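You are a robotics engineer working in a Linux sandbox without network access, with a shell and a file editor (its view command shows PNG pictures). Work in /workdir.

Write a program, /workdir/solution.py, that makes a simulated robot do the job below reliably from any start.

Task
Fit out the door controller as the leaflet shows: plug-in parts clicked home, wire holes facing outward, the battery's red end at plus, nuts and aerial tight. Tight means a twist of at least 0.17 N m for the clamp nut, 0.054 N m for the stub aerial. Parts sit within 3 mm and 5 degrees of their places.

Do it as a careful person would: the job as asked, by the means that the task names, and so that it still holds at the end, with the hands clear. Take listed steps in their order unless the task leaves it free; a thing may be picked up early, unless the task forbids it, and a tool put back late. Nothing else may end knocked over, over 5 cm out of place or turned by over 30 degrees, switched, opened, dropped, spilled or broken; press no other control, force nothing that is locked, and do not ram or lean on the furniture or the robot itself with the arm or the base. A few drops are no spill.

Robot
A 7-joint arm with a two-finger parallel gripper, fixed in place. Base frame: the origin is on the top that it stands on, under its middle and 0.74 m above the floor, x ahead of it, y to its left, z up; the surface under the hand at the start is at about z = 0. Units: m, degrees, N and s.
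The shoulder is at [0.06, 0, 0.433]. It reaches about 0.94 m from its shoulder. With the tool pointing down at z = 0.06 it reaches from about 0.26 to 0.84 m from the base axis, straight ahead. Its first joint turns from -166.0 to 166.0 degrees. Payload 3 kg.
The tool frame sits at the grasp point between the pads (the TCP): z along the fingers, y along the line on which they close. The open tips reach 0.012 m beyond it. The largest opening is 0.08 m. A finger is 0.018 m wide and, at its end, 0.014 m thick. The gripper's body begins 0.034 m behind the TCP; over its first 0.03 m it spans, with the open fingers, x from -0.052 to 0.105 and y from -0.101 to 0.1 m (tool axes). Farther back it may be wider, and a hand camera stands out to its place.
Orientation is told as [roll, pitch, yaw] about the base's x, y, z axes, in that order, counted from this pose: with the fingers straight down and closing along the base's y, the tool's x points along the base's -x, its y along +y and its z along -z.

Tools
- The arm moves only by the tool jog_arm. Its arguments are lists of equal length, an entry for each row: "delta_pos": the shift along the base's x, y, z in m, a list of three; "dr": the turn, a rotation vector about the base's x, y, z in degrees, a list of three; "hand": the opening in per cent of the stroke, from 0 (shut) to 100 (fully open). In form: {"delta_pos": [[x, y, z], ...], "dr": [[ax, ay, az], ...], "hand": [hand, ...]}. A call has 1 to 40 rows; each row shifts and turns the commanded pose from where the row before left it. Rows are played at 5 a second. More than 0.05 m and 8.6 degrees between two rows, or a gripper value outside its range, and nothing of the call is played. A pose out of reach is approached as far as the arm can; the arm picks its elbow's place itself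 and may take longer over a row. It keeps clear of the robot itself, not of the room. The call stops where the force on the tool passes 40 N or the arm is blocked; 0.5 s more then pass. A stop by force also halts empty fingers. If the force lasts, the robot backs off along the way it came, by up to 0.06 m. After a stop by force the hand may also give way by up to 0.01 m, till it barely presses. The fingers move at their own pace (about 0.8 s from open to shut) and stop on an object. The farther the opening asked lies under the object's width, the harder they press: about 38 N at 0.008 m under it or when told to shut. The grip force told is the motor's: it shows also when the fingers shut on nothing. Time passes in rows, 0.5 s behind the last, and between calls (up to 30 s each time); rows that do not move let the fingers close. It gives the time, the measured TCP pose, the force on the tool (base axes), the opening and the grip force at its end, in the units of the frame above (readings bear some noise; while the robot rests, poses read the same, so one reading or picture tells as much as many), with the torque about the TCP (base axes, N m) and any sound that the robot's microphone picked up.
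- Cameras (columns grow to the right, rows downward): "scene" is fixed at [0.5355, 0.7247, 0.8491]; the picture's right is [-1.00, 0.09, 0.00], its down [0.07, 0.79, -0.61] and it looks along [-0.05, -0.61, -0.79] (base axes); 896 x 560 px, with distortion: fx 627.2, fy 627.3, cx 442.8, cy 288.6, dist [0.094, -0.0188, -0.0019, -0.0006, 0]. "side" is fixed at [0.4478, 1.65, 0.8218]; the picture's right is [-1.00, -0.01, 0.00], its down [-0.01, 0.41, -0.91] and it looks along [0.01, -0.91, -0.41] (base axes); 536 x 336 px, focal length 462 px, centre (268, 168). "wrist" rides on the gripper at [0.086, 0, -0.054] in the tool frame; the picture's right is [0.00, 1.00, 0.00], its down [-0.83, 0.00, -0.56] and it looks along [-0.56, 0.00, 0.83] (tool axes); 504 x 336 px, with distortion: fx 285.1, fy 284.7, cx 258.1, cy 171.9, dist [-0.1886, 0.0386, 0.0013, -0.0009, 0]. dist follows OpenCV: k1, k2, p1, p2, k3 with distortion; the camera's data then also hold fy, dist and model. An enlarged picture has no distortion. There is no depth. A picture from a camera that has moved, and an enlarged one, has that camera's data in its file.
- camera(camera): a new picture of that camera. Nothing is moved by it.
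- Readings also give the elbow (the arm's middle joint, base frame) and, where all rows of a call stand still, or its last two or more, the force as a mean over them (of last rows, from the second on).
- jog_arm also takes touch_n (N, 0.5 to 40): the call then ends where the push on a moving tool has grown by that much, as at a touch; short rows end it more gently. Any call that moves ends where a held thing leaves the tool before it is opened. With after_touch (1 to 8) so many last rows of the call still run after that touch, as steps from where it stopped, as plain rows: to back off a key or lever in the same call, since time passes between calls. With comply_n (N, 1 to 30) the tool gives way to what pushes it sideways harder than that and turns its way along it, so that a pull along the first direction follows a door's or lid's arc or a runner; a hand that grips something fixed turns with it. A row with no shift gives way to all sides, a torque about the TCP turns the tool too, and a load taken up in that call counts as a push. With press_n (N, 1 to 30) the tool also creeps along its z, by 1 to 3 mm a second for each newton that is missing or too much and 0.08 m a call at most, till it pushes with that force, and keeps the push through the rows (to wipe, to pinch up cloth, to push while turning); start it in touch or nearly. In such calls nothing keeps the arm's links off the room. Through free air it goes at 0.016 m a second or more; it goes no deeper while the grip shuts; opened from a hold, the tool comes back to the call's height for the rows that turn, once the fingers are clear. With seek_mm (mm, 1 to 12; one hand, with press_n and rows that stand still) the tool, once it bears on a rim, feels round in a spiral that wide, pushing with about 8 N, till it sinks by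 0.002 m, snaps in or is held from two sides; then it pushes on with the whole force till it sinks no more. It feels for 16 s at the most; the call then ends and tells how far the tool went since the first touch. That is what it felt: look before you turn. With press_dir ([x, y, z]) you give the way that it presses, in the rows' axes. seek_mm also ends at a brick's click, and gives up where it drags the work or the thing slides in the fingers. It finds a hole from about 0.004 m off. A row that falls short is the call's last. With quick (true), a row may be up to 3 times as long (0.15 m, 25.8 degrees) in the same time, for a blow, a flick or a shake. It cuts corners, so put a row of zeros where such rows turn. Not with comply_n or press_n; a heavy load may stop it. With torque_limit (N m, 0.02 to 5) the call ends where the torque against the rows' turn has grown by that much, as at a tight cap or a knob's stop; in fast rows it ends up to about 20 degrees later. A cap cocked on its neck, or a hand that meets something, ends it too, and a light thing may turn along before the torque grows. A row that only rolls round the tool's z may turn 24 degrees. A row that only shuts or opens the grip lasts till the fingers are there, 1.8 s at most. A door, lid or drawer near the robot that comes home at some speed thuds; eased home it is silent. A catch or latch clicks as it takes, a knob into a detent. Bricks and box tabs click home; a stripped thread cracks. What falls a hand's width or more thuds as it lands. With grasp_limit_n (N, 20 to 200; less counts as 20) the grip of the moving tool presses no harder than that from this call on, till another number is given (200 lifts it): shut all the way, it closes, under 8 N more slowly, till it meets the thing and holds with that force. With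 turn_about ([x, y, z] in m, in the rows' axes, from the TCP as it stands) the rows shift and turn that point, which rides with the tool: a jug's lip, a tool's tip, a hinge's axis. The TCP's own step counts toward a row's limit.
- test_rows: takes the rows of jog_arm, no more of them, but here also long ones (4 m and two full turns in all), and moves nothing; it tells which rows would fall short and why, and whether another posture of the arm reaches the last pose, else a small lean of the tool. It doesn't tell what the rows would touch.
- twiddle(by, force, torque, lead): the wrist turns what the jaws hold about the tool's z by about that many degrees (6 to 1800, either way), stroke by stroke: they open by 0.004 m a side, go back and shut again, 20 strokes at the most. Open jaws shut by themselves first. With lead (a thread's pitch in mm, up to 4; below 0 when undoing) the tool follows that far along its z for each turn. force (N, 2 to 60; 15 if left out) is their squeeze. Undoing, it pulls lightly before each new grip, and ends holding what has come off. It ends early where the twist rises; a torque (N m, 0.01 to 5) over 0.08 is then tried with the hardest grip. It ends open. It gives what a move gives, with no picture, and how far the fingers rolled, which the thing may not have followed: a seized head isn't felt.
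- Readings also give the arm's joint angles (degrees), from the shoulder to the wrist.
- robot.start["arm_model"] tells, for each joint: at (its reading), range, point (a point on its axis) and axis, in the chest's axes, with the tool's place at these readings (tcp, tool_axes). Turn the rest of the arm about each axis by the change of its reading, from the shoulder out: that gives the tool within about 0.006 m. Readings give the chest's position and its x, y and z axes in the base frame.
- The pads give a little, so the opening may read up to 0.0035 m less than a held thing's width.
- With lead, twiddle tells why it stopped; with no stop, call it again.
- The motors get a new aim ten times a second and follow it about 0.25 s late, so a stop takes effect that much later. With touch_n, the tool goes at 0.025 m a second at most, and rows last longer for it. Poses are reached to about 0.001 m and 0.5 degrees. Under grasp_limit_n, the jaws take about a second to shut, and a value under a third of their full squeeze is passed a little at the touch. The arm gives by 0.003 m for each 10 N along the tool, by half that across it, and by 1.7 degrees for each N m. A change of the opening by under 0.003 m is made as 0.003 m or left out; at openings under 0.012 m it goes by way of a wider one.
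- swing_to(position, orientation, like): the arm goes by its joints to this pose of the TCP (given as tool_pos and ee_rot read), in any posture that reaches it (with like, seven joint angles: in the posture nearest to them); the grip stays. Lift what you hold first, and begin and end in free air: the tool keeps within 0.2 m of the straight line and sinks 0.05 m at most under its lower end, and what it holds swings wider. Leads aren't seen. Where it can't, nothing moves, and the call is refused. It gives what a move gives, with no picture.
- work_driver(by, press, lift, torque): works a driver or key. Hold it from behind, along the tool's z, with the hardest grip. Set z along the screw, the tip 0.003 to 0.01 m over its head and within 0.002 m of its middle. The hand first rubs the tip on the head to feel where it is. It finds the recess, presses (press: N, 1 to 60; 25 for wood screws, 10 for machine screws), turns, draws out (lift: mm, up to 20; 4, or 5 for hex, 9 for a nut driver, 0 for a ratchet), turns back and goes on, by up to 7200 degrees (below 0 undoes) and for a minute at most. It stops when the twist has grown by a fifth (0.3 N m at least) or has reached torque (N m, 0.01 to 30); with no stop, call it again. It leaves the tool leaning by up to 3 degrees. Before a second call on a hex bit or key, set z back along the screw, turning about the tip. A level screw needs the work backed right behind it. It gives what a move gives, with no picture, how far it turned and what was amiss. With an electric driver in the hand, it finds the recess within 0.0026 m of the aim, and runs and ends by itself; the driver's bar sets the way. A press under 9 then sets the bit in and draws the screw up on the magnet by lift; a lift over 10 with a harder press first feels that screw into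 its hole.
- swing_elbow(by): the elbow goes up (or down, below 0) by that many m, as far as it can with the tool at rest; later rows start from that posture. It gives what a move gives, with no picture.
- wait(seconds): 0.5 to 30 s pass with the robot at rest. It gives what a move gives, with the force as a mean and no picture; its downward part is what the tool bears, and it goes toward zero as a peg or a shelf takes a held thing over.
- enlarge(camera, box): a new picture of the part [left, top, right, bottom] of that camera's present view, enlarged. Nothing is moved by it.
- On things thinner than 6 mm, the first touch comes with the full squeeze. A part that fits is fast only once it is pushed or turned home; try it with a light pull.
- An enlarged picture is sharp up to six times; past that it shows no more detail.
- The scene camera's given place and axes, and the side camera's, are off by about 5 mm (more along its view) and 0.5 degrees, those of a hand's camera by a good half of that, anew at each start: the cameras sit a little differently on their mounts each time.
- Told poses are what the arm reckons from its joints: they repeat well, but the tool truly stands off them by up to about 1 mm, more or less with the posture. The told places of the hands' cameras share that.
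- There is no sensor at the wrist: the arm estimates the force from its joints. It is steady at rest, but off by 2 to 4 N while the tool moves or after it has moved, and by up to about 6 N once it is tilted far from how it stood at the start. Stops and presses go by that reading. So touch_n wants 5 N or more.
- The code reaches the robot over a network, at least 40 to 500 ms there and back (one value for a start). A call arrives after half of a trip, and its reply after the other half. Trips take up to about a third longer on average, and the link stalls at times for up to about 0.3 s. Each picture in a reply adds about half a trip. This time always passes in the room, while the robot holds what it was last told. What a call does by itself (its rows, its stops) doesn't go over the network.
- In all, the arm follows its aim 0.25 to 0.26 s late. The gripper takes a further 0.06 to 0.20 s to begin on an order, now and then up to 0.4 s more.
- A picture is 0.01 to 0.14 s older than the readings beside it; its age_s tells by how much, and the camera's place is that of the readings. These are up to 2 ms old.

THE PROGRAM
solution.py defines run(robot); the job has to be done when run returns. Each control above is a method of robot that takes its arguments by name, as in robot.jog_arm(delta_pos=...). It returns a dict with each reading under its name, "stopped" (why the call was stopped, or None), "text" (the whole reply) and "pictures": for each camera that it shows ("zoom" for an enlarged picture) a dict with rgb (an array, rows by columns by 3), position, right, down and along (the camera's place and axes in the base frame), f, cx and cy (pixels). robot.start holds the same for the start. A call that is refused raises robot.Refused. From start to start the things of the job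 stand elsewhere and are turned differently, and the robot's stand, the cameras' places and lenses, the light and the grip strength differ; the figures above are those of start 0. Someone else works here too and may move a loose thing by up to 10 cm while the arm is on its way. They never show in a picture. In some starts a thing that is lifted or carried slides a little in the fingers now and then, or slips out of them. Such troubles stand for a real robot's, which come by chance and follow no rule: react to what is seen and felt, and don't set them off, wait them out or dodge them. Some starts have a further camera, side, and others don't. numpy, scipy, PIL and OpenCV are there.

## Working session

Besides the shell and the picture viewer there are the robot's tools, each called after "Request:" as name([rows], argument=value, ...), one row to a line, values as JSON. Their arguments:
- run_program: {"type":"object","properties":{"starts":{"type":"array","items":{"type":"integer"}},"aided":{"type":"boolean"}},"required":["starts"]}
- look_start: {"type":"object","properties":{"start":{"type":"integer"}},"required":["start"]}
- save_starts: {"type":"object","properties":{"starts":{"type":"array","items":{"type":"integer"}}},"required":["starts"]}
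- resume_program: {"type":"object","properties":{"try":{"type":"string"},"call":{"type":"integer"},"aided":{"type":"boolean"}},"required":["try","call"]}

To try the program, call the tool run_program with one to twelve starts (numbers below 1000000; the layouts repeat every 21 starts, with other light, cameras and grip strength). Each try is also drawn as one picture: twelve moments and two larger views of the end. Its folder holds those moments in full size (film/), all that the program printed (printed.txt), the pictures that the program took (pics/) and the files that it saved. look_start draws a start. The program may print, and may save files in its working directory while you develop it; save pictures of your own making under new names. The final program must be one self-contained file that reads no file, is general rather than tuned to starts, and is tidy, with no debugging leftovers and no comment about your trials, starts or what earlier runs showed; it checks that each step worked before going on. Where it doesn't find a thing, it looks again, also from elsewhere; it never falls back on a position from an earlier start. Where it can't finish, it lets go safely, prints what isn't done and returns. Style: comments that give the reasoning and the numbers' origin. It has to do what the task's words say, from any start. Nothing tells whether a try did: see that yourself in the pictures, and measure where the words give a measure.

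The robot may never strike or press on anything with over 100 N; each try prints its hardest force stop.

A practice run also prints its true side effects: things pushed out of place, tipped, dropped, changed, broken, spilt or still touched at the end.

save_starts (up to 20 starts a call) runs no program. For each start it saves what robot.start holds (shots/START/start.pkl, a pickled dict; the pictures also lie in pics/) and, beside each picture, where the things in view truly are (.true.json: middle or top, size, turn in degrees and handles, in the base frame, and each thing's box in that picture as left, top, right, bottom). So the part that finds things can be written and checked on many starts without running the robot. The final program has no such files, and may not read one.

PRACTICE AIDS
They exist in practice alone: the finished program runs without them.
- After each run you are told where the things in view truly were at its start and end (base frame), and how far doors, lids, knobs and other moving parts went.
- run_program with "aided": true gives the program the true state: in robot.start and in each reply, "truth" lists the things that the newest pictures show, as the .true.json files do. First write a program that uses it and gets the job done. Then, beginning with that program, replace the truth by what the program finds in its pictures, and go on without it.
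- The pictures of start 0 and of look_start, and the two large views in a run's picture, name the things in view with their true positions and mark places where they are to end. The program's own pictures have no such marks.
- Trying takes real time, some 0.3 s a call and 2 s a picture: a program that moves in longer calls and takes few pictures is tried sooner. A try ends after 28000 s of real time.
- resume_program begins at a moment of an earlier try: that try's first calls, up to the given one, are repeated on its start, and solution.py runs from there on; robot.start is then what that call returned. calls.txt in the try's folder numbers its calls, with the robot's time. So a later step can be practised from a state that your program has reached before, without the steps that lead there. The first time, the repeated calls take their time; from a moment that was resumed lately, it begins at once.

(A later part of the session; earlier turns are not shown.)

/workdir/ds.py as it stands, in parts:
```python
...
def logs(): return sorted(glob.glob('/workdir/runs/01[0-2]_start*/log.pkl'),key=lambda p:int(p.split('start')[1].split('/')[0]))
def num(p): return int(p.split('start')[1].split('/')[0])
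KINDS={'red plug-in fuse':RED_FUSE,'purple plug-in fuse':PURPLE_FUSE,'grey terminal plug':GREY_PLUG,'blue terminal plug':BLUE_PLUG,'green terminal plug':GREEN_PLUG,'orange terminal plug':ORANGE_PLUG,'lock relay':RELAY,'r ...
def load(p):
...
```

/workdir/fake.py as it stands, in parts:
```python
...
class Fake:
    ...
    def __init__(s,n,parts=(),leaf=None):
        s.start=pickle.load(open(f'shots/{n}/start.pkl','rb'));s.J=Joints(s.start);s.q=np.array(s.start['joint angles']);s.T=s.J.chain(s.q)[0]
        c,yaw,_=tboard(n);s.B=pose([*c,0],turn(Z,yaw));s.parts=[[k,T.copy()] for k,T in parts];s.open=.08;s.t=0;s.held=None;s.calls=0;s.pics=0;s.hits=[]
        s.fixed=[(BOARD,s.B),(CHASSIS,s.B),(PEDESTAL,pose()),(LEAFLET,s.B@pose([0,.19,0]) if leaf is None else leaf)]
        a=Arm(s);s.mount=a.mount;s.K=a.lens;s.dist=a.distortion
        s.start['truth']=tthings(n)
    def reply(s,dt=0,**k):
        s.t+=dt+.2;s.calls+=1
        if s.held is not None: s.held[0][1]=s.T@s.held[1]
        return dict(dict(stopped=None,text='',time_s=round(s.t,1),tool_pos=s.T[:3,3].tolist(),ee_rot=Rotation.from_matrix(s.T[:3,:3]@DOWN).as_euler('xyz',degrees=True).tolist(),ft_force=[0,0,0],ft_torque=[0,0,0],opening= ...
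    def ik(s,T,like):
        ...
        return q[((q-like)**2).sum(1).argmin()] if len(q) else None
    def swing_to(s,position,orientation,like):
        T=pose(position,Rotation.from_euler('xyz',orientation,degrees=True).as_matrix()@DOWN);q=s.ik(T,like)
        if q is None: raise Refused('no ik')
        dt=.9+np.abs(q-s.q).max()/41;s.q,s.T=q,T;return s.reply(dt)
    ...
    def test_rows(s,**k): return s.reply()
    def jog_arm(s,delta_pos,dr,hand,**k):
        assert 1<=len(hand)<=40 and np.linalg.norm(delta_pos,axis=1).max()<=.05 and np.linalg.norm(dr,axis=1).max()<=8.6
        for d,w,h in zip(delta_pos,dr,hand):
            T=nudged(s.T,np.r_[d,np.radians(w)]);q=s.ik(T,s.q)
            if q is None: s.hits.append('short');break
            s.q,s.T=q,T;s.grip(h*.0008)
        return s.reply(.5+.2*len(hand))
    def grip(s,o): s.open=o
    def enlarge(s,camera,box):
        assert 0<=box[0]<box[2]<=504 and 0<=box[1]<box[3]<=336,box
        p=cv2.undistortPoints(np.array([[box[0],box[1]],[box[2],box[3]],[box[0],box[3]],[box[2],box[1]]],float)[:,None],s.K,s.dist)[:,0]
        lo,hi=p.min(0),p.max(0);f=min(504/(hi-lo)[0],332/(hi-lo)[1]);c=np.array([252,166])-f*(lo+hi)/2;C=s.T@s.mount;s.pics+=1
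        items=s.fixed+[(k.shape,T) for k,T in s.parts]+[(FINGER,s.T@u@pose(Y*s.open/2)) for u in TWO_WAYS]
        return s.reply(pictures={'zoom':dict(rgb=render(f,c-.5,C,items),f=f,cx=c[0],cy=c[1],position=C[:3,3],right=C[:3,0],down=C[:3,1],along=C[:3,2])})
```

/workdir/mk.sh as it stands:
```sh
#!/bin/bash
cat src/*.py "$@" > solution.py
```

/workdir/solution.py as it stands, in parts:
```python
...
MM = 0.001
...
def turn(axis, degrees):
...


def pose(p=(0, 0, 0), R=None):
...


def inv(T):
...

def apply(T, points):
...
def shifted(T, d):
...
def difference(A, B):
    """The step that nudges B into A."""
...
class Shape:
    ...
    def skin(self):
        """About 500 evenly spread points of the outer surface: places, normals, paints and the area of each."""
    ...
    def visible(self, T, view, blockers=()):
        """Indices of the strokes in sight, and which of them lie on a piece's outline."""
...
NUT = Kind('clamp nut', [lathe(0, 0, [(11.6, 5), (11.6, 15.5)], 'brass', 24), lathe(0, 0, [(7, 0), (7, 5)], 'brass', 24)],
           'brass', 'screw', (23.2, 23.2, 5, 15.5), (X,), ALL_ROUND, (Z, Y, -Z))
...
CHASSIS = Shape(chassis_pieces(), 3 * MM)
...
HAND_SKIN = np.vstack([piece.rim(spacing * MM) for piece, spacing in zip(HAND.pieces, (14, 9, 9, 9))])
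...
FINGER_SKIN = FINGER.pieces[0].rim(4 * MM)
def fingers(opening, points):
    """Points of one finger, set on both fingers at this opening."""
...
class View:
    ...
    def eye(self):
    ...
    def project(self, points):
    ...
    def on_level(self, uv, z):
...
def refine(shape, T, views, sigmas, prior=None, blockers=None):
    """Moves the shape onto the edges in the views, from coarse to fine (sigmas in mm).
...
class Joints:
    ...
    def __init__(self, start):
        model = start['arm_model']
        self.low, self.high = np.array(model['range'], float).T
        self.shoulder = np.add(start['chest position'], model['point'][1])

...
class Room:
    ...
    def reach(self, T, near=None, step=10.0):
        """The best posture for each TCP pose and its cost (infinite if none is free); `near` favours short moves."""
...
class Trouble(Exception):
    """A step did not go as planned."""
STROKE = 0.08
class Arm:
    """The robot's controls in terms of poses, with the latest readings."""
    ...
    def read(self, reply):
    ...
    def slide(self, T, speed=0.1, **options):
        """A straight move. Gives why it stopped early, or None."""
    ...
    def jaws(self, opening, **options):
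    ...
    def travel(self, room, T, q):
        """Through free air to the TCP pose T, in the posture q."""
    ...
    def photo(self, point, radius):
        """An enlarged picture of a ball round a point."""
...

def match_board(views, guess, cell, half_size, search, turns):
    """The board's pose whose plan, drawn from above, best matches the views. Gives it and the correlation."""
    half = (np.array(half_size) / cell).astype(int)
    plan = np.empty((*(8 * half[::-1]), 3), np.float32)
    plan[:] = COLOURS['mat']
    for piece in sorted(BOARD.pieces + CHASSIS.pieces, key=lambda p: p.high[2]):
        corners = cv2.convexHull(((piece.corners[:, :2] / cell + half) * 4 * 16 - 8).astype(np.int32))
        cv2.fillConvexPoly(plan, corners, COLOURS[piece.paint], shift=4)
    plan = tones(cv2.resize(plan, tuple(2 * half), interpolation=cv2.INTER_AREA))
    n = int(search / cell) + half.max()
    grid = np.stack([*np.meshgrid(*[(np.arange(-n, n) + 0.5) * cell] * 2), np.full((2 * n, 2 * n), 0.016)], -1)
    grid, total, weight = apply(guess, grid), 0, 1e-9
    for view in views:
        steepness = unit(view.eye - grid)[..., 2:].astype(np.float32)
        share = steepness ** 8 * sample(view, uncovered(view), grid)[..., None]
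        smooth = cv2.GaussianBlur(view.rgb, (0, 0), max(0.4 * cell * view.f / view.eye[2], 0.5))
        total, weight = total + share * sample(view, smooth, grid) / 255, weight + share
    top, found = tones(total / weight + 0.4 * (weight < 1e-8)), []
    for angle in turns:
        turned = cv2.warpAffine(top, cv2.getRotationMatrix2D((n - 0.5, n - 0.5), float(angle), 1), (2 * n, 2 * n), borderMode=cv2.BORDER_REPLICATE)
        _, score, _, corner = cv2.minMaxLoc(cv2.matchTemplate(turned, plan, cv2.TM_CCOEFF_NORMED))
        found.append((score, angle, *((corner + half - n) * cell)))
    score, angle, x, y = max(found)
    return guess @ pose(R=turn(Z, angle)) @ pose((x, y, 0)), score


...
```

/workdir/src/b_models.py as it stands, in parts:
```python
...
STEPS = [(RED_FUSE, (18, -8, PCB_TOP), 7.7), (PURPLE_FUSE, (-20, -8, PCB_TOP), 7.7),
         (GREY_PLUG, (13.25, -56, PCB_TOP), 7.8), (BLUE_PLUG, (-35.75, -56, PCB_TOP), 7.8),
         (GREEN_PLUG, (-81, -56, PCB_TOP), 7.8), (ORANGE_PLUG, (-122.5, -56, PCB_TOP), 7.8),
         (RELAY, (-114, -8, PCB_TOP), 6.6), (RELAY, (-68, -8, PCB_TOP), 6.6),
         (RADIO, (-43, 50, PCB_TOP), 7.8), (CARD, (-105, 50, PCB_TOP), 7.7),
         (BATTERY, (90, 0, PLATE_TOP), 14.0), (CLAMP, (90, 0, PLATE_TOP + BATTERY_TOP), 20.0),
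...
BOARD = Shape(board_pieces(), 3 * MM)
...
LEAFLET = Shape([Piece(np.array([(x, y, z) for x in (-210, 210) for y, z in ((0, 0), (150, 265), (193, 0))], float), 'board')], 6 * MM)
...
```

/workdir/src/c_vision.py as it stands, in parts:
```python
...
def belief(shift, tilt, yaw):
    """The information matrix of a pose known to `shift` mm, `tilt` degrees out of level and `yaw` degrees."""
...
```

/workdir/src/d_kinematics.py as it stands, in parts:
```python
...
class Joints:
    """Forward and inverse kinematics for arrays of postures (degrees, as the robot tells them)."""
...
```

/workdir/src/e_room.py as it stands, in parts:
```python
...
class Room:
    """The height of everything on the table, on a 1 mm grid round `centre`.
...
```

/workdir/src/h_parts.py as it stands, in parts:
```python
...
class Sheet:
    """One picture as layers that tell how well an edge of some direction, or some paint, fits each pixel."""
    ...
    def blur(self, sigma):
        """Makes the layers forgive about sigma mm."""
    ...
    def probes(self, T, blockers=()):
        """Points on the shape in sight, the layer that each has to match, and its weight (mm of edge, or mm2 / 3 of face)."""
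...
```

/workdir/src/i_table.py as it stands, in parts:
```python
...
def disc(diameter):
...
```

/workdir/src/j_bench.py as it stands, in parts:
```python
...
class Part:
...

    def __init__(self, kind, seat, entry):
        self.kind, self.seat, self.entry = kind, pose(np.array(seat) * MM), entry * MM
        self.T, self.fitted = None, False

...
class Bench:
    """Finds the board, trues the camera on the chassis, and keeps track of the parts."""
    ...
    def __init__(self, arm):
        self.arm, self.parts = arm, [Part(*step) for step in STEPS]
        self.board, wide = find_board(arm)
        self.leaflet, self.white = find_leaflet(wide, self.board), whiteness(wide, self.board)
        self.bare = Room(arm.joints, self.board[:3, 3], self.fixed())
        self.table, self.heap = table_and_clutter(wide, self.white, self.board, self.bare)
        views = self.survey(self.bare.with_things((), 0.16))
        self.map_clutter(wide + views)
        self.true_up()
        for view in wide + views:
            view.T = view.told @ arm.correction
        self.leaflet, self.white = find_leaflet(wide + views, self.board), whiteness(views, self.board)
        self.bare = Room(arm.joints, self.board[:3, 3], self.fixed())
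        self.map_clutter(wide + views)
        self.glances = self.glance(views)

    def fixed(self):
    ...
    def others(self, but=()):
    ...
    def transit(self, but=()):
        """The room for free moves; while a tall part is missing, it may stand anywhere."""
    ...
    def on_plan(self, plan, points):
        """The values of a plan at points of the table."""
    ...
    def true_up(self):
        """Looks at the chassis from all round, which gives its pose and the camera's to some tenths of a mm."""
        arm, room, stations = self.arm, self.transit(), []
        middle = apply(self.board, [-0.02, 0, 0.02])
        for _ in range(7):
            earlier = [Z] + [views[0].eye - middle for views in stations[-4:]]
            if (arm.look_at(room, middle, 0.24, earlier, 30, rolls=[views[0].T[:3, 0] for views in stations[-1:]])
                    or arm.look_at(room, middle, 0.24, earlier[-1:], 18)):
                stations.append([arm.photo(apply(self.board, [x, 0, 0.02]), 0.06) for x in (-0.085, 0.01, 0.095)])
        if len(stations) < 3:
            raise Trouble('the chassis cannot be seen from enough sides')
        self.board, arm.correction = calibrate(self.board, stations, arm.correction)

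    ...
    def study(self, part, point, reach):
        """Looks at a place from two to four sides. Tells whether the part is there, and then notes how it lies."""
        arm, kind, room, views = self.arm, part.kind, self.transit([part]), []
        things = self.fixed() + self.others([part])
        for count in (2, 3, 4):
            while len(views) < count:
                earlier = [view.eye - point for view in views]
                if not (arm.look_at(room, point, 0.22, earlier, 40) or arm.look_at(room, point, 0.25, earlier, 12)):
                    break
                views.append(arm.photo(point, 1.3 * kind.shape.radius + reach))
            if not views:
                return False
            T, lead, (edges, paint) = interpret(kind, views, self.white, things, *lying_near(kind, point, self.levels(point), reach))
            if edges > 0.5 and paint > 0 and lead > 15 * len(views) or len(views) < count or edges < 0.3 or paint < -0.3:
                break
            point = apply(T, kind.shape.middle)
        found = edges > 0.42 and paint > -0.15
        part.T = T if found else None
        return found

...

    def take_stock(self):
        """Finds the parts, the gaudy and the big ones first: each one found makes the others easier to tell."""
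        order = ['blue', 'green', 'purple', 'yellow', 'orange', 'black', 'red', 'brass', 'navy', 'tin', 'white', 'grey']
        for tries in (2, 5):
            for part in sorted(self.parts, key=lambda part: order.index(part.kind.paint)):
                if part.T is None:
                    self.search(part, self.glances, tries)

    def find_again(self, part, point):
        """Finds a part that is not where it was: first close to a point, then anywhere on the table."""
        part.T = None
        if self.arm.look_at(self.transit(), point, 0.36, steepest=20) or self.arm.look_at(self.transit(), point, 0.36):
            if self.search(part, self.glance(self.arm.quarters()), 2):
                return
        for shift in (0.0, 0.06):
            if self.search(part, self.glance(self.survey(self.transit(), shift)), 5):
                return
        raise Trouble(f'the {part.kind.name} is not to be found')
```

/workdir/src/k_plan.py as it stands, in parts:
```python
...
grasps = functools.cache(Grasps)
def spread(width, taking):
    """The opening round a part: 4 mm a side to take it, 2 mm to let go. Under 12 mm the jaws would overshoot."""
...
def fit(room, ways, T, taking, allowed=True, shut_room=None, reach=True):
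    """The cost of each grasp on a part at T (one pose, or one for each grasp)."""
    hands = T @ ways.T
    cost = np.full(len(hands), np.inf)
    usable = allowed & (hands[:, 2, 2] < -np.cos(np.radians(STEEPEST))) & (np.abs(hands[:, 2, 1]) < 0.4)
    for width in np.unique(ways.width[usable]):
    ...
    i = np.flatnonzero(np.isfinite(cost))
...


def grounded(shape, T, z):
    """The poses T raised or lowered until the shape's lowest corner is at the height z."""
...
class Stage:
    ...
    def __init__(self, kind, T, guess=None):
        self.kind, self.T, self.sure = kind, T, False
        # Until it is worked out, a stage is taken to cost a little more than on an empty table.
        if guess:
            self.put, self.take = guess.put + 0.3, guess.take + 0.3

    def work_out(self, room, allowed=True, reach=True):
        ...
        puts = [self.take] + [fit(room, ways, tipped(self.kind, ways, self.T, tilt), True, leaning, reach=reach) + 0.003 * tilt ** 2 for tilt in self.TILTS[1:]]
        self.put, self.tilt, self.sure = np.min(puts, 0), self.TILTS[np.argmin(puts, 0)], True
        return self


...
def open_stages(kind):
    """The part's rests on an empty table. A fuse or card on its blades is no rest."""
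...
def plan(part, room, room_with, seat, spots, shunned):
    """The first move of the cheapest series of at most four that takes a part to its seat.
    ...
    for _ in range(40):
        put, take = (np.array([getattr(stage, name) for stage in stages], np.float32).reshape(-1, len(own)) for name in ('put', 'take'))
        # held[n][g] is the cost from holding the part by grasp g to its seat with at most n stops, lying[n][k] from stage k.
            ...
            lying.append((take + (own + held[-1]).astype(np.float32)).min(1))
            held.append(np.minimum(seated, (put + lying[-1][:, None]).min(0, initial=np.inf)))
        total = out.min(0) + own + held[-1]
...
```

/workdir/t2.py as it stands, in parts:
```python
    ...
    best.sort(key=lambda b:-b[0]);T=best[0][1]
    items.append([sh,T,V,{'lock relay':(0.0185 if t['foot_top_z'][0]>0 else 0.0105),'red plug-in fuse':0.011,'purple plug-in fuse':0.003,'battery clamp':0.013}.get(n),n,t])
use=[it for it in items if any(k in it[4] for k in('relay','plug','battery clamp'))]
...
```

```bash
cd /workdir && python3 - <<'E'
p='src/k_plan.py';s=open(p).read()
s=s.replace("""        self.kind, self.T, self.sure = kind, T, False
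        # Until it is worked out, a stage is taken to cost a little more than on an empty table.
        if guess:
            self.put, self.take = guess.put + 0.3, guess.take + 0.3
""","""        self.kind, self.T, self.sure = kind, T, False
        if guess:
            self.put, self.take = guess.put, guess.take
""")
s=s.replace("""        self.put, self.tilt, self.sure = np.min(puts, 0), self.TILTS[np.argmin(puts, 0)], True
""","""        self.put, self.tilt, self.sure = np.min(puts, 0), self.TILTS[np.argmin(puts, 0)], reach
        if not reach:
            # Until the arm has been tried on it, a stage is taken to cost a little more than a good one does.
            self.put, self.take = self.put + 0.3, self.take + 0.3
""")
s=s.replace("    cost = np.full(len(hands), np.inf)\n    usable","    cost = np.full(len(hands), np.inf, np.float32)\n    usable")
s=s.replace("(np.array([getattr(stage, name) for stage in stages], np.float32).reshape(-1, len(own)) for name in ('put', 'take'))","np.array([stage.put for stage in stages]), np.array([stage.take for stage in stages])")
s=s.replace(".min(0, initial=np.inf)))",".min(0)))")
open(p,'w').write(s)
p='src/j_bench.py';s=open(p).read()
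s+='''
    def open_spots(self, room, near, count=3):
        """Level, bare places with much room round them, in easy reach and not far from a point."""
        spots = room.spots(5)
        z = spots[..., 2].astype(np.float32)
        level = ndimage.maximum_filter(z, 13) - ndimage.minimum_filter(z, 13) < MM
        room_round = np.minimum(ndimage.distance_transform_edt(z < 0.02) * 0.005, 0.12)
        out = np.linalg.norm(spots[..., :2] - self.arm.joints.shoulder[:2], axis=-1)
        score = room_round - 0.6 * np.maximum(np.abs(out - 0.48) - 0.07, 0) - 0.06 * np.linalg.norm(spots - near, axis=-1)
        score[~(level & (z < 0.009) & self.on_plan(ndimage.binary_erosion(self.table, disc(0.14)), spots))] = -9
        chosen = []
        for _ in range(count):
            chosen.append(spots.reshape(-1, 3)[score.argmax()])
            score[np.linalg.norm(spots - chosen[-1], axis=-1) < 0.09] = -9
        return chosen
'''
open(p,'w').write(s)
E
cat > src/m_job.py <<'E'


# ---------------------------------------------------------------- handling the parts

def shares(kind, T, view, white, things):
    sheet = Sheet(view, white, things, kind.shape, apply(T, kind.shape.middle))
    sheet.blur(0.4)
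    return sheet.shares(sheet.probes(T, things), T)


class Job:
    """The leaflet's steps, each made of looking, taking, turning the part over where needed, and fitting it."""

    def __init__(self, arm):
        self.arm, self.bench = arm, Bench(arm)
        self.grasp = None

    def hover(self, T, but=()):
        """Goes to a place straight above the TCP pose T, in a posture from which the arm can sink to it."""
        arm, room = self.arm, self.bench.transit(but)
        q, cost = self.bench.room(but).reach(T[None], arm.q, 5.0)
        gap = room.gap(T[None], np.vstack([HAND_SKIN, fingers(arm.opening, FINGER_SKIN), arm.load]), 15)[0]
        above = shifted(T, Z * max(0.04, 0.024 - gap))
        postures = arm.joints.postures(above[None], 2.0)[0]
        way = np.nan_to_num(np.abs(postures - q[0]).max(1), nan=np.inf)
        if not np.isfinite(cost[0] + way.min()):
            raise Trouble('out of reach')
        arm.travel(room, above, postures[way.argmin()])

    def go(self, T, speed=0.06, **options):
        """A straight move that must not meet anything."""
        stopped = self.arm.slide(T, speed, **options)
        if stopped:
            raise Trouble(f'stopped: {stopped}')

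    def rise(self, but):
        arm = self.arm
        gap = self.bench.transit(but).gap(arm.T[None], np.vstack([HAND_SKIN, fingers(arm.opening, FINGER_SKIN), arm.load]), 15)[0]
        self.go(shifted(arm.T, Z * max(0.03, 0.024 - gap)))

    def last_look(self, part):
        """Checks from above that the part still lies as it did, and corrects its pose for this posture of the arm."""
        bench, kind = self.bench, part.kind
        things = bench.fixed() + bench.others([part])
        view = self.arm.photo(part.middle, kind.shape.radius + 0.01)
        prior = np.diag(np.r_[2 * MM, 2 * MM, 0.5 * MM, np.radians([1.5, 1.5, 3])] ** -2.0)
        T = refine(kind.shape, part.T, [view], (1.5, 1.2, 1, 0.8, 0.6, 0.4, 0.3, 0.25, 0.2), (part.T, prior), things)[0]
        edges, paint = shares(kind, T, view, bench.white, things)
        if edges < 0.35 or paint < -0.15:
            raise Trouble('the part has moved')
        part.T = T

    def look_in_hand(self, part):
        """Measures how the part sits between the pads."""
        arm, bench, kind = self.arm, self.bench, part.kind
        T = arm.T @ inv(self.grasp)
        view = arm.photo(apply(T, kind.shape.middle), kind.shape.radius + 0.008)
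        # The pads fix the part across the jaws; along them it can slide and turn.
        axes = np.kron(np.eye(2), arm.T[:3, :3])
        prior = axes @ np.diag(np.r_[2 * MM, 0.6 * MM, 2 * MM, np.radians([1.5, 6, 1.5])] ** -2.0) @ axes.T
        T = refine(kind.shape, T, [view], (1.5, 1.2, 1, 0.8, 0.6, 0.4, 0.3, 0.2, 0.15, 0.15), (T, prior))[0]
        edges, paint = shares(kind, T, view, bench.white, [])
        self.grasp = inv(T) @ arm.T
        arm.load = apply(inv(self.grasp), kind.shape.skin[0][::4])
        return edges, paint

    def take(self, part, grasp, width):
        arm = self.arm
        arm.jaws(STROKE)
        self.hover(part.T @ grasp)
        self.last_look(part)
        T = part.T @ grasp
        arm.asked = spread(width, True)
        self.go(shifted(T, Z * (arm.T[2, 3] - T[2, 3])))
        self.go(shifted(T, Z * 0.02))
        arm.slide(T, 0.025, touch_n=8)
        arm.jaws(0)
        if not width - 0.004 < arm.opening < width + 0.003:
            raise Trouble('the jaws missed the part')
        self.grasp, self.width = inv(part.T) @ arm.T, width
        # Shutting has centred the part between the pads.
        self.grasp[:3, 3] -= self.grasp[:3, 1] * (self.grasp[:3, 1] @ (self.grasp[:3, 3] - grasp[:3, 3]))
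        arm.load, part.T = apply(inv(self.grasp), part.kind.shape.skin[0][::4]), None
        self.rise([part])
        self.look_in_hand(part)

    def let_go(self, part, T, taking):
        self.arm.jaws(spread(self.width, taking))
        part.T, self.grasp, self.arm.load = T, None, np.zeros((0, 3))
        self.rise([part])

    def put(self, part, T):
        self.hover(T @ self.grasp, [part])
        self.look_in_hand(part)
        self.go(shifted(T @ self.grasp, Z * 0.005))
        self.arm.slide(shifted(T @ self.grasp, -Z * 0.001), 0.01, touch_n=5)
        self.let_go(part, T, True)
        if not self.bench.study(part, part.middle, 0.008):
            raise Trouble('the part did not stay')

    def line_up(self, part, seat, height):
        """Brings the part to a height over its seat, with both measured in one picture. Gives the seat as seen."""
        arm, bench = self.arm, self.bench
        self.go(shifted(seat @ self.grasp, Z * (height + 0.006)))
        self.look_in_hand(part)
        views = [arm.photo(seat[:3, 3], radius) for radius in (0.03, 0.07)]
        blockers = bench.others([part]) + [(part.kind.shape, arm.T @ inv(self.grasp))]
        board = refine(CHASSIS, bench.board, views, (1.2, 1, 0.8, 0.6, 0.4, 0.3, 0.25, 0.2), (bench.board, belief(1.5, 0.2, 0.2)), blockers)[0]
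        seat = board @ inv(bench.board) @ seat
        self.go(shifted(seat @ self.grasp, Z * height), 0.02)
        return seat

    def seat(self, part, seat):
        arm = self.arm
        self.hover(seat @ self.grasp, [part])
        seat = self.line_up(part, seat, part.entry + 0.002)
        T = seat @ self.grasp
        if part.kind.fixing == 'click':
            arm.slide(shifted(T, -Z * 0.001), 0.01, touch_n=8)
            arm.slide(shifted(T, -Z * 0.008), 0.01, touch_n=30)
            self.let_go(part, seat, False)
        elif part.kind.fixing == 'lay':
            arm.slide(shifted(T, -Z * 0.002), 0.015, touch_n=12)
            self.let_go(part, seat, False)
        else:
            arm.slide(T, 0.01, touch_n=6)
            for _ in range(3):
                arm.read(arm.robot.twiddle(by=1800, force=20, torque=0.25 if part.kind is NUT else 0.08, lead=1.0))
                if 'twist' in arm.reply['text']:
                    break
            self.let_go(part, seat, True)
        part.fitted = True

    def fit(self, part):
        bench, shunned, last = self.bench, [], None
        for _ in range(6):
            try:
                if part.T is None:
                    bench.find_again(part, bench.board[:3, 3] if last is None else last)
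                last, room, seat = part.middle, bench.room([part]), bench.board @ part.seat
                move = plan(part, room, bench.room(), seat, bench.open_spots(room, seat[:3, 3]), shunned)
                if move is None:
                    return
                part.T, index, goal, final = move
                ways = grasps(part.kind)
                shunned.append(part.T @ ways.T[index])
                self.take(part, ways.T[index], ways.width[index])
                shunned.pop()
                if final:
                    return self.seat(part, goal)
                self.put(part, goal)
            except Trouble:
                self.let_go(part, None, True)


def run(robot):
    job = Job(Arm(robot))
    job.bench.take_stock()
    for part in job.bench.parts:
        job.fit(part)
E
sed -i 's/        self.grasp = None$/        self.grasp, self.width = None, 0.0/' src/m_job.py
cat > dbg.py <<'E'


# ======== development only: logging wrappers
import pickle,time,os
_out=open('out.txt','w');_t0=time.time();_S={'n':0,'t':0,'img':0}
np.set_printoptions(precision=2,suppress=True,linewidth=200)
def P(*x): print(_S['n'],round(_S['t']),*x,file=_out,flush=True)
U6=np.array([1e3,1e3,1e3,57.3,57.3,57.3])
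def _pack(v): return dict(jpg=cv2.imencode('.png',v.rgb)[1],f=v.f,c=v.centre,T=v.T,told=v.told,bl=[b[1] for b in v.blockers])
def _draw(view,shape,T,bl=()):
    im=(255*(view.rgb/255.)**.7).astype(np.uint8)[:,:,::-1].copy();i=shape.visible(T,view,bl)
    a=view.project(apply(T,shape.points[i]-shape.strokes[i]*.25));b=view.project(apply(T,shape.points[i]+shape.strokes[i]*.25))
    for p,q in zip((a*16).astype(int).tolist(),(b*16).astype(int).tolist()): cv2.line(im,p,q,(255,0,255),1,cv2.LINE_AA,4)
    return im
def _save(tag,im,obj=None):
    _S['img']+=1;n=f"d{_S['img']:03d}_{tag}".replace(' ','_');cv2.imwrite(n+'.jpg',im)
    if obj is not None: pickle.dump(obj,open(n+'.pkl','wb'))
    return n[:4]
class _Robot:
    def __init__(s,r): s.r=r;s.start=r.start;s.Refused=r.Refused;s.calls=open('texts.txt','w')
    def __getattr__(s,k):
        f=getattr(s.r,k)
        def g(**a):
            _S['n']+=1
            try: r=f(**a)
            except s.Refused as e: P('  REFUSED',k,str(e)[:150]);raise
            _S['t']=r.get('time_s',_S['t']);o={x:y for x,y in a.items() if x not in('delta_pos','dr','hand','position','orientation','like','box','camera')}
            if k!='enlarge':
                print(_S['n'],k,o,np.sum(a.get('delta_pos',[[0]]),0)*1e3,a.get('hand',[''])[-1],r['text'].replace('\n',' | '),file=s.calls,flush=True)
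                extra={x:y for x,y in r.items() if x not in('stopped','text','time_s','tool_pos','ee_rot','ft_force','ft_torque','opening','finger_force','joint angles','elbow','pictures','chest position','chest axes','truth')}
                if o or r.get('stopped') or extra: P('   ',k[:3],o,(np.sum(a.get('delta_pos',[[0]]),0)*1e3).round(1),'z',round(r['tool_pos'][2]*1e3,1),'F',r['ft_force'],'o',round(r['opening']*1e3,1),str(r.get('stopped') or '')[:60],str(extra or '')[:200])
            return r
        return g
def _wrap(owner,name,after):
    f=owner[name] if isinstance(owner,dict) else getattr(owner,name)
    def g(*a,**k):
        t=time.process_time()
        try: r=f(*a,**k)
        except Trouble as e: P('TROUBLE in',name,e);raise
        if after: after(r,time.process_time()-t,*a,**k)
        return r
    owner.__setitem__(name,g) if isinstance(owner,dict) else setattr(owner,name,g)
_G=globals()
def _a(r,dt,kind,views,white,things,seeds,shifts):
    n=_save('study_'+kind.name,np.hstack([_draw(v,kind.shape,r[0],things)[:,86:418] for v in views]),dict(kind=kind.name,views=[_pack(v) for v in views],T=r[0],white=white,seed=seeds[0],shifts=shifts))
    P('  interpret',n,kind.name,len(views),'lead',round(float(r[1])),r[2],(apply(r[0],kind.shape.middle)*1e3).round(1),'up',r[0][2,:3],round(dt,1))
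_wrap(_G,'interpret',_a)
def _a(r,dt,shape,T,views,sigmas,prior=None,blockers=()):
    who=__import__('sys')._getframe(2).f_code.co_name
    if who in('interpret','calibrate','find_leaflet'): return
    n=_save(who,np.hstack([_draw(v,shape,r[0],blockers) for v in views]),dict(views=[_pack(v) for v in views],T=T,R=r[0],prior=prior))
    d=difference(r[0],T);c=apply(T,shape.middle) if shape is not CHASSIS else views[0].on_level(views[0].size/2,.025)
    d[:3]=apply(r[0]@inv(T),c)-c;P('  ',who,n,(d*U6).round(1))
_wrap(_G,'refine',_a)
_wrap(_G,'shares',lambda r,dt,*a:P('     shares',r))
_wrap(_G,'match_board',lambda r,dt,*a:P('match_board',round(r[1],2)))
def _a(r,dt,T,stations,c):
    P('calibrate',len(stations),r[0][:3,3]*1e3,round(np.degrees(np.arctan2(r[0][1,0],r[0][0,0])),2),difference(r[1],pose())*U6,round(dt,1))
    pickle.dump(dict(T=T,stations=[[_pack(v) for v in s] for s in stations],r=r),open('cal.pkl','wb'))
_wrap(_G,'calibrate',_a)
def _a(r,dt,part,*a):
    if r is None: return P('PLAN none',part.kind.name,round(dt,1))
    w=grasps(part.kind);g=w.T[r[1]];A,B=r[0]@g,r[2]@g;lean=lambda H:round(np.degrees(np.arccos(-H[2,2]))*np.sign(H[2,0]+1e-9))
    P('PLAN',part.kind.name,'up',r[0][2,:3],'width',round(w.width[r[1]]*1e3,1),'at',g[:3,3]*1e3,'own',round(w.cost[r[1]],2),'lean',lean(A),lean(B),'SEAT' if r[3] else f'stage {r[2][:2,3]*1e3} up {r[2][2,:3]}',round(dt,1))
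_wrap(_G,'plan',_a)
def _state(b): return dict(board=b.board,leaflet=b.leaflet,white=b.white,table=b.table,heap=b.heap,corr=b.arm.correction,parts=[(p.T,p.fitted) for p in b.parts],heights=b.cluttered.heights,centre=b.cluttered.centre)
def _dump(b,name):
    import zlib;open(name,'wb').write(zlib.compress(pickle.dumps(_state(b)),1))
_wrap(Bench,'take_stock',lambda r,dt,b:(P('stock missing',[p.kind.name for p in b.parts if p.T is None],round(dt)),_dump(b,'stock.pkz')))
_wrap(Bench,'survey',lambda r,dt,b,*a:P('survey',len(r)//4,round(dt)))
_wrap(Bench,'__init__',lambda r,dt,b,*a:P('bench',round(dt)))
_wrap(Job,'fit',lambda r,dt,j,p:(P('FITTED' if p.fitted else 'FAILED',p.kind.name,'cpu',round(time.process_time()),'real',round(time.time()-_t0)),_dump(j.bench,f'state{j.bench.parts.index(p):02d}.pkz')))
for _n in('take','put','seat'): _wrap(Job,_n,None)
_wrap(Bench,'find_again',None)
_run=run
def run(robot): _run(_Robot(robot))
E
python3 - <<'E'
p='/workdir/fake.py';s=open(p).read()
s=s.replace("    def grip(s,o): s.open=o\n",'''    def grip(s,o):
        if s.held is not None:
            if o<=s.open: return
            k,T=s.held[0];T=s.T@s.held[1];b=apply(inv(s.B),T[:3,3])
            if abs(b[0])>140 or abs(b[1])>80:
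                up=max([u*g for u in(X,Y,Z) for g in(1,-1)],key=lambda u:u@T[2,:3]);w=np.cross(T[:3,:3]@up,Z);lo=apply(T,k.shape.corners)[:,2].min();m=apply(T,k.shape.middle)
                T[:3,:3]=Rotation.from_rotvec(w).as_matrix()@T[:3,:3];T[:3,3]=m-T[:3,:3]@k.shape.middle;T=grounded(k.shape,T,.008 if lo>.004 else 0)
            s.held[0][1]=T;s.held=None
        if o<s.open:
            for p in s.parts:
                q=apply(inv(s.T)@p[1],p[0].shape.skin[0]);q=q[(np.abs(q[:,0])<.009)&(np.abs(q[:,2]-.003)<.009)&(np.abs(q[:,1])<s.open/2+.001)]
                if len(q)>3 and np.ptp(q[:,1])>o:
                    s.open=np.ptp(q[:,1]);s.held=(p,shifted(inv(s.T)@p[1],-Y*(q[:,1].max()+q[:,1].min())/2));return
        s.open=o
    def twiddle(s,**k):
        s.grip(s.open+.008);return s.reply(20,text='twist')
''').replace("s.q,s.T=q,T;s.grip(h*.0008)","s.q,s.T=q,T;s.grip(h*.0008)").replace("[(k.shape,T) for k,T in s.parts]","[(k.shape,T) for k,T in s.parts]")
open(p,'w').write(s)
E
cat > fk.py <<'E'
"run solution.py on the fake robot: fk.py start"
from ds import *
from fake import Fake
import sys,runpy
n=int(sys.argv[1]);p=[p for p in logs() if num(p)==n][0];L,B,corr=load(p);R=pickle.load(open(p.replace('log.pkl','fit.pkl'),'rb'));parts=[]
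for t,T in zip(L['parts'],R):
    k=KINDS[t['name']];T=T.copy();T[:3,3]+=np.array(t['centre'])-apply(T,k.shape.middle);parts.append((k,grounded(k.shape,T,max(t['foot_top_z'][0],0) if t['tilt']%90==0 else apply(T,k.shape.corners)[:,2].min())))
f=Fake(n,parts);d=f'tmp/fk{n}';os.system(f'rm -rf {d};mkdir -p {d}');os.chdir(d)
runpy.run_path('/workdir/solution.py')['run'](f);print(f.calls,f.pics,round(f.t),f.hits)
E
./mk.sh dbg.py; export OMP_NUM_THREADS=1 OPENBLAS_NUM_THREADS=1; (timeout 560 python3 fk.py 1 2>&1 | tail -5 & timeout 560 python3 fk.py 12 2>&1 | tail -5; wait); grep -v "^[0-9]* [0-9]*    " tmp/fk1/out.txt | cut -c1-170 | head -70
```

```text
623 207 811 []
8 11 match_board 0.83
10 14 match_board 0.95
52 39 survey 8 6
81 62 calibrate 7 [448.97 -46.03  -0.  ] -44.99 [-0.03  0.04  0.01  0.01  0.01 -0.01] 6.5
81 62 bench 28
85 67   interpret d001 blue plug 2 lead 181 [0.72 0.97] [224.  224.   16.2] up [ 0.    1.   -0.01] 1.3
89 72   interpret d002 green plug 2 lead 209 [0.76 0.97] [144.  314.    8.2] up [ 0.01  1.   -0.  ] 1.8
93 76   interpret d003 purple fuse 2 lead 113 [0.86 0.79] [172. 243.  12.] up [ 0.46  0.73 -0.51] 1.2
98 82   interpret d004 relay 2 lead 264 [0.69 0.84] [360.  233.   18.8] up [ 0.    1.   -0.02] 1.3
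102 86   interpret d005 relay 2 lead 285 [0.74 0.88] [407.  197.   18.6] up [ 0.  1. -0.] 1.3
106 91   interpret d006 orange plug 2 lead 135 [0.8  0.84] [269.  141.   20.7] up [-0.01 -0.    1.  ] 1.5
110 96   interpret d007 battery 2 lead 1132 [0.72 0.62] [ 573.  -212.    35.7] up [-0.  0.  1.] 1.5
114 103   interpret d008 stub aerial 2 lead 41 [ 0.08 -0.55] [157.2  95.7   1.7] up [ 0.12  0.98 -0.13] 0.8
119 110   interpret d009 stub aerial 2 lead 43 [ 0.17 -0.09] [ 748.2 -209.7   13.8] up [-0.25  0.96  0.13] 0.7
124 118   interpret d010 red fuse 2 lead 99 [0.83 0.76] [297.  178.   11.1] up [0.01 1.   0.01] 0.8
129 124   interpret d011 clamp nut 2 lead 104 [0.97 0.97] [ 673.  -232.    15.9] up [-0.02 -0.01  1.  ] 0.6
133 130   interpret d012 clamp nut 2 lead 105 [0.98 0.96] [ 708.  -332.    15.8] up [-0.   -0.01  1.  ] 0.6
137 136   interpret d013 speech card 2 lead 178 [0.56 0.43] [381.  155.   24.1] up [ 0.   -0.03  1.  ] 0.8
141 141   interpret d014 radio module 2 lead 1 [0.24 0.  ] [ 816.9 -244.8    5.4] up [ 0.   -0.56  0.83] 0.9
146 148   interpret d015 radio module 2 lead 245 [0.53 0.42] [188.3  85.1  13.5] up [-0.01  0.13  0.99] 1.1
151 155   interpret d016 battery clamp 2 lead 553 [0.94 0.15] [ 800.  -225.    13.2] up [0.   0.01 1.  ] 0.9
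155 159   interpret d017 grey plug 2 lead 2 [0.43 0.  ] [ 733.7 -263.3   20. ] up [ 0.01  0.99 -0.14] 1.4
157 162   interpret d018 grey plug 3 lead 5 [0.42 0.02] [ 733.9 -263.2   19.9] up [-0.    0.97 -0.23] 2.6
159 166   interpret d019 grey plug 4 lead 35 [0.44 0.01] [ 733.7 -263.1   20.2] up [ 0.    0.99 -0.15] 2.7
163 170   interpret d020 stub aerial 2 lead 435 [0.82 0.81] [ 728.  -191.    40.5] up [-0. -0.  1.] 0.7
163 170 stock missing [] 43
163 170 PLAN red fuse up [0.01 1.   0.01] width 19.0 at [ 0.   11.99 12.9 ] own 0.25 lean 4 5 stage [ 399.47 -225.03] up [0. 1. 0.] 1.5
184 198   interpret d024 red fuse 2 lead 167 [0.84 0.92] [ 399.5 -235.7    2. ] up [-0.  1.  0.] 1.2
184 198 PLAN red fuse up [-0.  1.  0.] width 19.0 at [ 0.   12.   16.36] own 0.24 lean 0 0 stage [ 399.47 -225.03] up [0. 1. 0.] 0.9
204 221   interpret d028 red fuse 2 lead 162 [0.84 0.92] [ 399.5 -235.7    2. ] up [-0.    1.    0.01] 0.8
204 221 PLAN red fuse up [-0.    1.    0.01] width 19.0 at [ 0.   12.   16.36] own 0.24 lean 0 0 stage [ 399.47 -225.03] up [0. 1. 0.] 0.7
223 243   interpret d032 red fuse 2 lead 163 [0.84 0.93] [ 399.5 -235.7    2. ] up [ 0.  1. -0.] 1.0
223 243 PLAN red fuse up [ 0.  1. -0.] width 19.0 at [ 0.   12.   12.64] own 0.24 lean 0 0 stage [ 399.47 -225.03] up [0. 1. 0.] 0.7
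242 264   interpret d036 red fuse 2 lead 165 [0.84 0.92] [ 399.5 -235.8    1.9] up [0.   1.   0.01] 1.0
242 264 PLAN red fuse up [-0.   -1.    0.01] width 19.0 at [  0.   -13.6   17.86] own 0.55 lean -29 60 SEAT 0.7
263 296 FITTED red fuse cpu 96 real 97
263 296 PLAN none purple fuse 1.5
263 296 FAILED purple fuse cpu 98 real 98
263 296 PLAN grey plug up [ 0.    0.99 -0.15] width 37.5 at [ 0.    9.31 14.68] own 0.08 lean 26 35 stage [ 399.47 -223.01] up [0. 1. 0.] 3.0
284 327   interpret d044 grey plug 2 lead 105 [0.49 0.89] [ 399.3 -233.9    3.9] up [ 0.04  1.   -0.04] 1.4
286 330   interpret d045 grey plug 3 lead 34 [0.45 0.88] [ 399.3 -234.1    3.9] up [ 0.03  1.   -0.03] 2.1
288 332   interpret d046 grey plug 4 lead 24 [0.46 0.87] [ 399.5 -234.3    3.8] up [ 0.03  1.   -0.01] 2.8
288 332 PLAN grey plug up [ 0.03  1.   -0.01] width 37.5 at [ 0.   16.17 22.69] own 0.65 lean -36 55 stage [ 399.37 -235.53] up [0. 0. 1.] 1.8
309 365   interpret d050 grey plug 2 lead 35 [0.36 0.09] [ 399.8 -235.1   12. ] up [-0.03 -0.61 -0.79] 1.4
311 368   interpret d051 grey plug 3 lead 57 [0.35 0.15] [ 400.  -235.1   11.8] up [-0.02 -0.62 -0.79] 2.1
313 372   interpret d052 grey plug 4 lead 26 [0.32 0.05] [ 400.2 -235.3   11.1] up [-0.02 -0.61 -0.79] 2.8
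313 372 TROUBLE in put the part did not stay
324 381   interpret d053 grey plug 2 lead 1 [0.38 0.19] [ 398.3 -235.    10. ] up [-0.   -0.44 -0.9 ] 2.2
326 385   interpret d054 grey plug 3 lead 87 [0.38 0.07] [ 397.9 -235.6   11.2] up [-0.   -0.47 -0.88] 3.2
328 388   interpret d055 grey plug 4 lead 91 [0.36 0.06] [ 397.9 -235.6   11.2] up [-0.   -0.47 -0.88] 4.1
332 393   interpret d056 grey plug 2 lead 29 [ 0.32 -0.09] [ 397.9 -235.5   11.7] up [ 0.03 -0.41 -0.91] 2.3
334 395   interpret d057 grey plug 3 lead 52 [ 0.3  -0.08] [ 398.  -235.6   11.1] up [-0.02 -0.39 -0.92] 3.2
336 398   interpret d058 grey plug 4 lead 87 [0.33 0.1 ] [ 398.4 -235.6   12. ] up [-0.02 -0.52 -0.86] 3.8
382 428 survey 9 7
386 433   interpret d059 grey plug 2 lead 28 [0.34 0.11] [ 399.  -235.2   12.1] up [ 0.   -0.55 -0.83] 2.1
388 436   interpret d060 grey plug 3 lead 25 [0.35 0.13] [ 399.  -235.3   12.1] up [ 0.   -0.55 -0.83] 3.0
390 440   interpret d061 grey plug 4 lead 88 [0.36 0.08] [ 398.5 -235.2   12.2] up [ 0.   -0.53 -0.85] 3.3
394 444   interpret d062 grey plug 2 lead 61 [ 0.35 -0.  ] [ 396.8 -234.5   10.5] up [-0.07 -0.32 -0.95] 1.5
396 447   interpret d063 grey plug 3 lead 12 [0.33 0.14] [ 397.5 -235.4   11.2] up [-0.03 -0.42 -0.91] 2.3
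398 451   interpret d064 grey plug 4 lead 60 [0.33 0.07] [ 397.1 -235.1   10.8] up [-0.01 -0.33 -0.94] 3.7
402 455   interpret d065 grey plug 2 lead 8 [0.15 0.03] [ 399.4 -232.3   11.8] up [ 0.14 -0.41  0.9 ] 2.1
406 459   interpret d066 grey plug 2 lead 23 [ 0.39 -0.11] [ 396.6 -235.4   10.5] up [-0.01  0.31 -0.95] 2.2
408 462   interpret d067 grey plug 3 lead 50 [0.29 0.1 ] [ 399.1 -235.    12.7] up [ 0.04 -0.54 -0.84] 3.1
455 492 survey 9 7
459 497   interpret d068 grey plug 2 lead 24 [0.32 0.01] [ 395.7 -235.7   10.7] up [-0.02 -0.22 -0.97] 1.4
461 501   interpret d069 grey plug 3 lead 36 [0.38 0.04] [ 399.  -235.4   10.2] up [ 0.01 -0.48 -0.88] 2.9
463 503   interpret d070 grey plug 4 lead 6 [0.39 0.07] [ 398.3 -235.4   11.6] up [-0.    0.52 -0.85] 4.8
467 507   interpret d071 grey plug 2 lead 50 [0.33 0.08] [ 399.6 -235.2   12.7] up [-0.04 -0.6  -0.8 ] 2.3
469 509   interpret d072 grey plug 3 lead 73 [ 0.3  -0.01] [ 399.3 -235.2   12.9] up [ 0.   -0.59 -0.81] 3.4
473 514   interpret d073 grey plug 2 lead 37 [ 0.33 -0.14] [ 398.7 -235.5   13.6] up [ 0.13 -0.34 -0.93] 1.8
```

```bash
cd /workdir && cat > t14.py <<'E'
from ds import *
import sys
J=Joints(pickle.load(open('shots/0/start.pkl','rb')))
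B=pose();fixed=[(BOARD,B),(CHASSIS,B),(LEAFLET,pose([0,.18,0]))];done=[]
for kind,seat,e in STEPS[:10]:
    room=Room(J,(0,0),fixed+done);w=grasps(kind);S=pose(np.array(seat)*MM);done.append((kind.shape,S))
    into=np.array([fit(room,w,S@s,False,reach=False) for s in kind.same]).min(0)
    lean=np.round(np.degrees(np.arccos(-w.T[:,2,2].clip(-1,1)))*np.sign(w.T[:,2,0]+1e-9)).astype(int)
    print(kind.name,'vertical',[round(float((into+w.cost)[(lean==0)&(w.width==x)].min()),2) for x in np.unique(w.width)])
    for st in open_stages(kind):
        if abs(st.T[2,2])>.5: continue
        tot=into+w.cost+st.take-.3
        print('    up',st.T[2,:3].round().astype(int),{int(l):round(float(tot[lean==l].min()),2) for l in range(-60,61,5) if np.isfinite(tot[lean==l].min())})
E
export OMP_NUM_THREADS=1 OPENBLAS_NUM_THREADS=1; python3 t14.py
```

```text
red fuse vertical [0.01, inf]
    up [0 1 0] {-45: 0.81, -40: 0.89, 60: 1.13}
    up [1 0 0] {-35: 1.04, 55: 1.09}
purple fuse vertical [0.01, 0.45]
    up [0 1 0] {-45: 1.11, -40: 1.16, 60: 1.16}
    up [1 0 0] {-35: 0.64, 55: 1.09}
grey plug vertical [0.01, 0.01]
    up [0 1 0] {}
    up [ 0 -1  0] {-50: 0.59, -45: 0.31, -40: 0.34, -35: 0.69, 55: 0.58, 60: 0.29}
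    up [1 0 0] {-40: 0.2, -35: 0.19, -30: 0.33}
    up [-1  0  0] {-40: 1.06, -35: 0.41, -30: 0.33, 45: 0.65, 50: 0.47, 55: 0.33, 60: 0.78}
blue plug vertical [0.01, 0.38]
    up [0 1 0] {-35: 1.16}
    up [ 0 -1  0] {-50: 0.87, -45: 0.57, -40: 0.75, -35: 0.99, 55: 0.78, 60: 0.56}
    up [1 0 0] {-40: 0.94, -35: 0.54, -30: 0.63}
    up [-1  0  0] {-40: 0.47, -35: 0.32, -30: 0.59, 50: 1.02, 55: 0.77, 60: 0.85}
green plug vertical [0.01, 0.58]
    up [0 1 0] {-35: 1.07, 55: 0.93, 60: 0.92}
    up [ 0 -1  0] {-50: 0.87, -45: 0.57, -40: 0.75, -35: 1.08, 55: 0.88, 60: 0.56}
    up [1 0 0] {-35: 0.66, -30: 0.6}
    up [-1  0  0] {-45: 0.8, -40: 0.24, -35: 0.27, -30: 0.43, 45: 0.94, 50: 0.49, 55: 0.22, 60: 0.23}
orange plug vertical [0.58, 0.01]
    up [0 1 0] {-35: 1.07, 55: 0.93, 60: 0.92}
    up [ 0 -1  0] {-50: 0.87, -45: 0.57, -40: 0.75, -35: 1.08, 55: 0.88, 60: 0.56}
    up [1 0 0] {}
    up [-1  0  0] {-45: 0.97, -40: 0.54, -35: 0.64, 55: 0.61, 60: 0.49}
relay vertical [0.0, 0.0]
    up [0 1 0] {-50: 0.5, -45: 0.16, -40: 0.18, -35: 0.37, -30: 0.76, 50: 0.83, 55: 0.27, 60: 0.21}
    up [1 0 0] {-50: 0.39, -45: 0.14, -40: 0.17, -35: 0.25, -30: 0.4, 45: 1.02, 50: 0.44, 55: 0.21, 60: 0.15}
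relay vertical [0.0, 0.59]
    up [0 1 0] {-50: 0.95, -45: 0.97, -40: 1.07, 60: 1.09}
    up [1 0 0] {-50: 0.77, -45: 0.24, -40: 0.18, -35: 0.25, -30: 0.4, 45: 1.41, 50: 0.57, 55: 0.48, 60: 0.7}
radio module vertical [0.0, 0.03]
    up [0 1 0] {-45: 0.69, -40: 0.41, -35: 0.36, -30: 0.58, 50: 0.6, 55: 0.31, 60: 0.42}
    up [1 0 0] {-45: 0.81, -40: 0.34, -35: 0.16, -30: 0.29, 40: 1.34, 45: 1.02, 50: 0.68}
speech card vertical [0.0]
    up [0 1 0] {}
```

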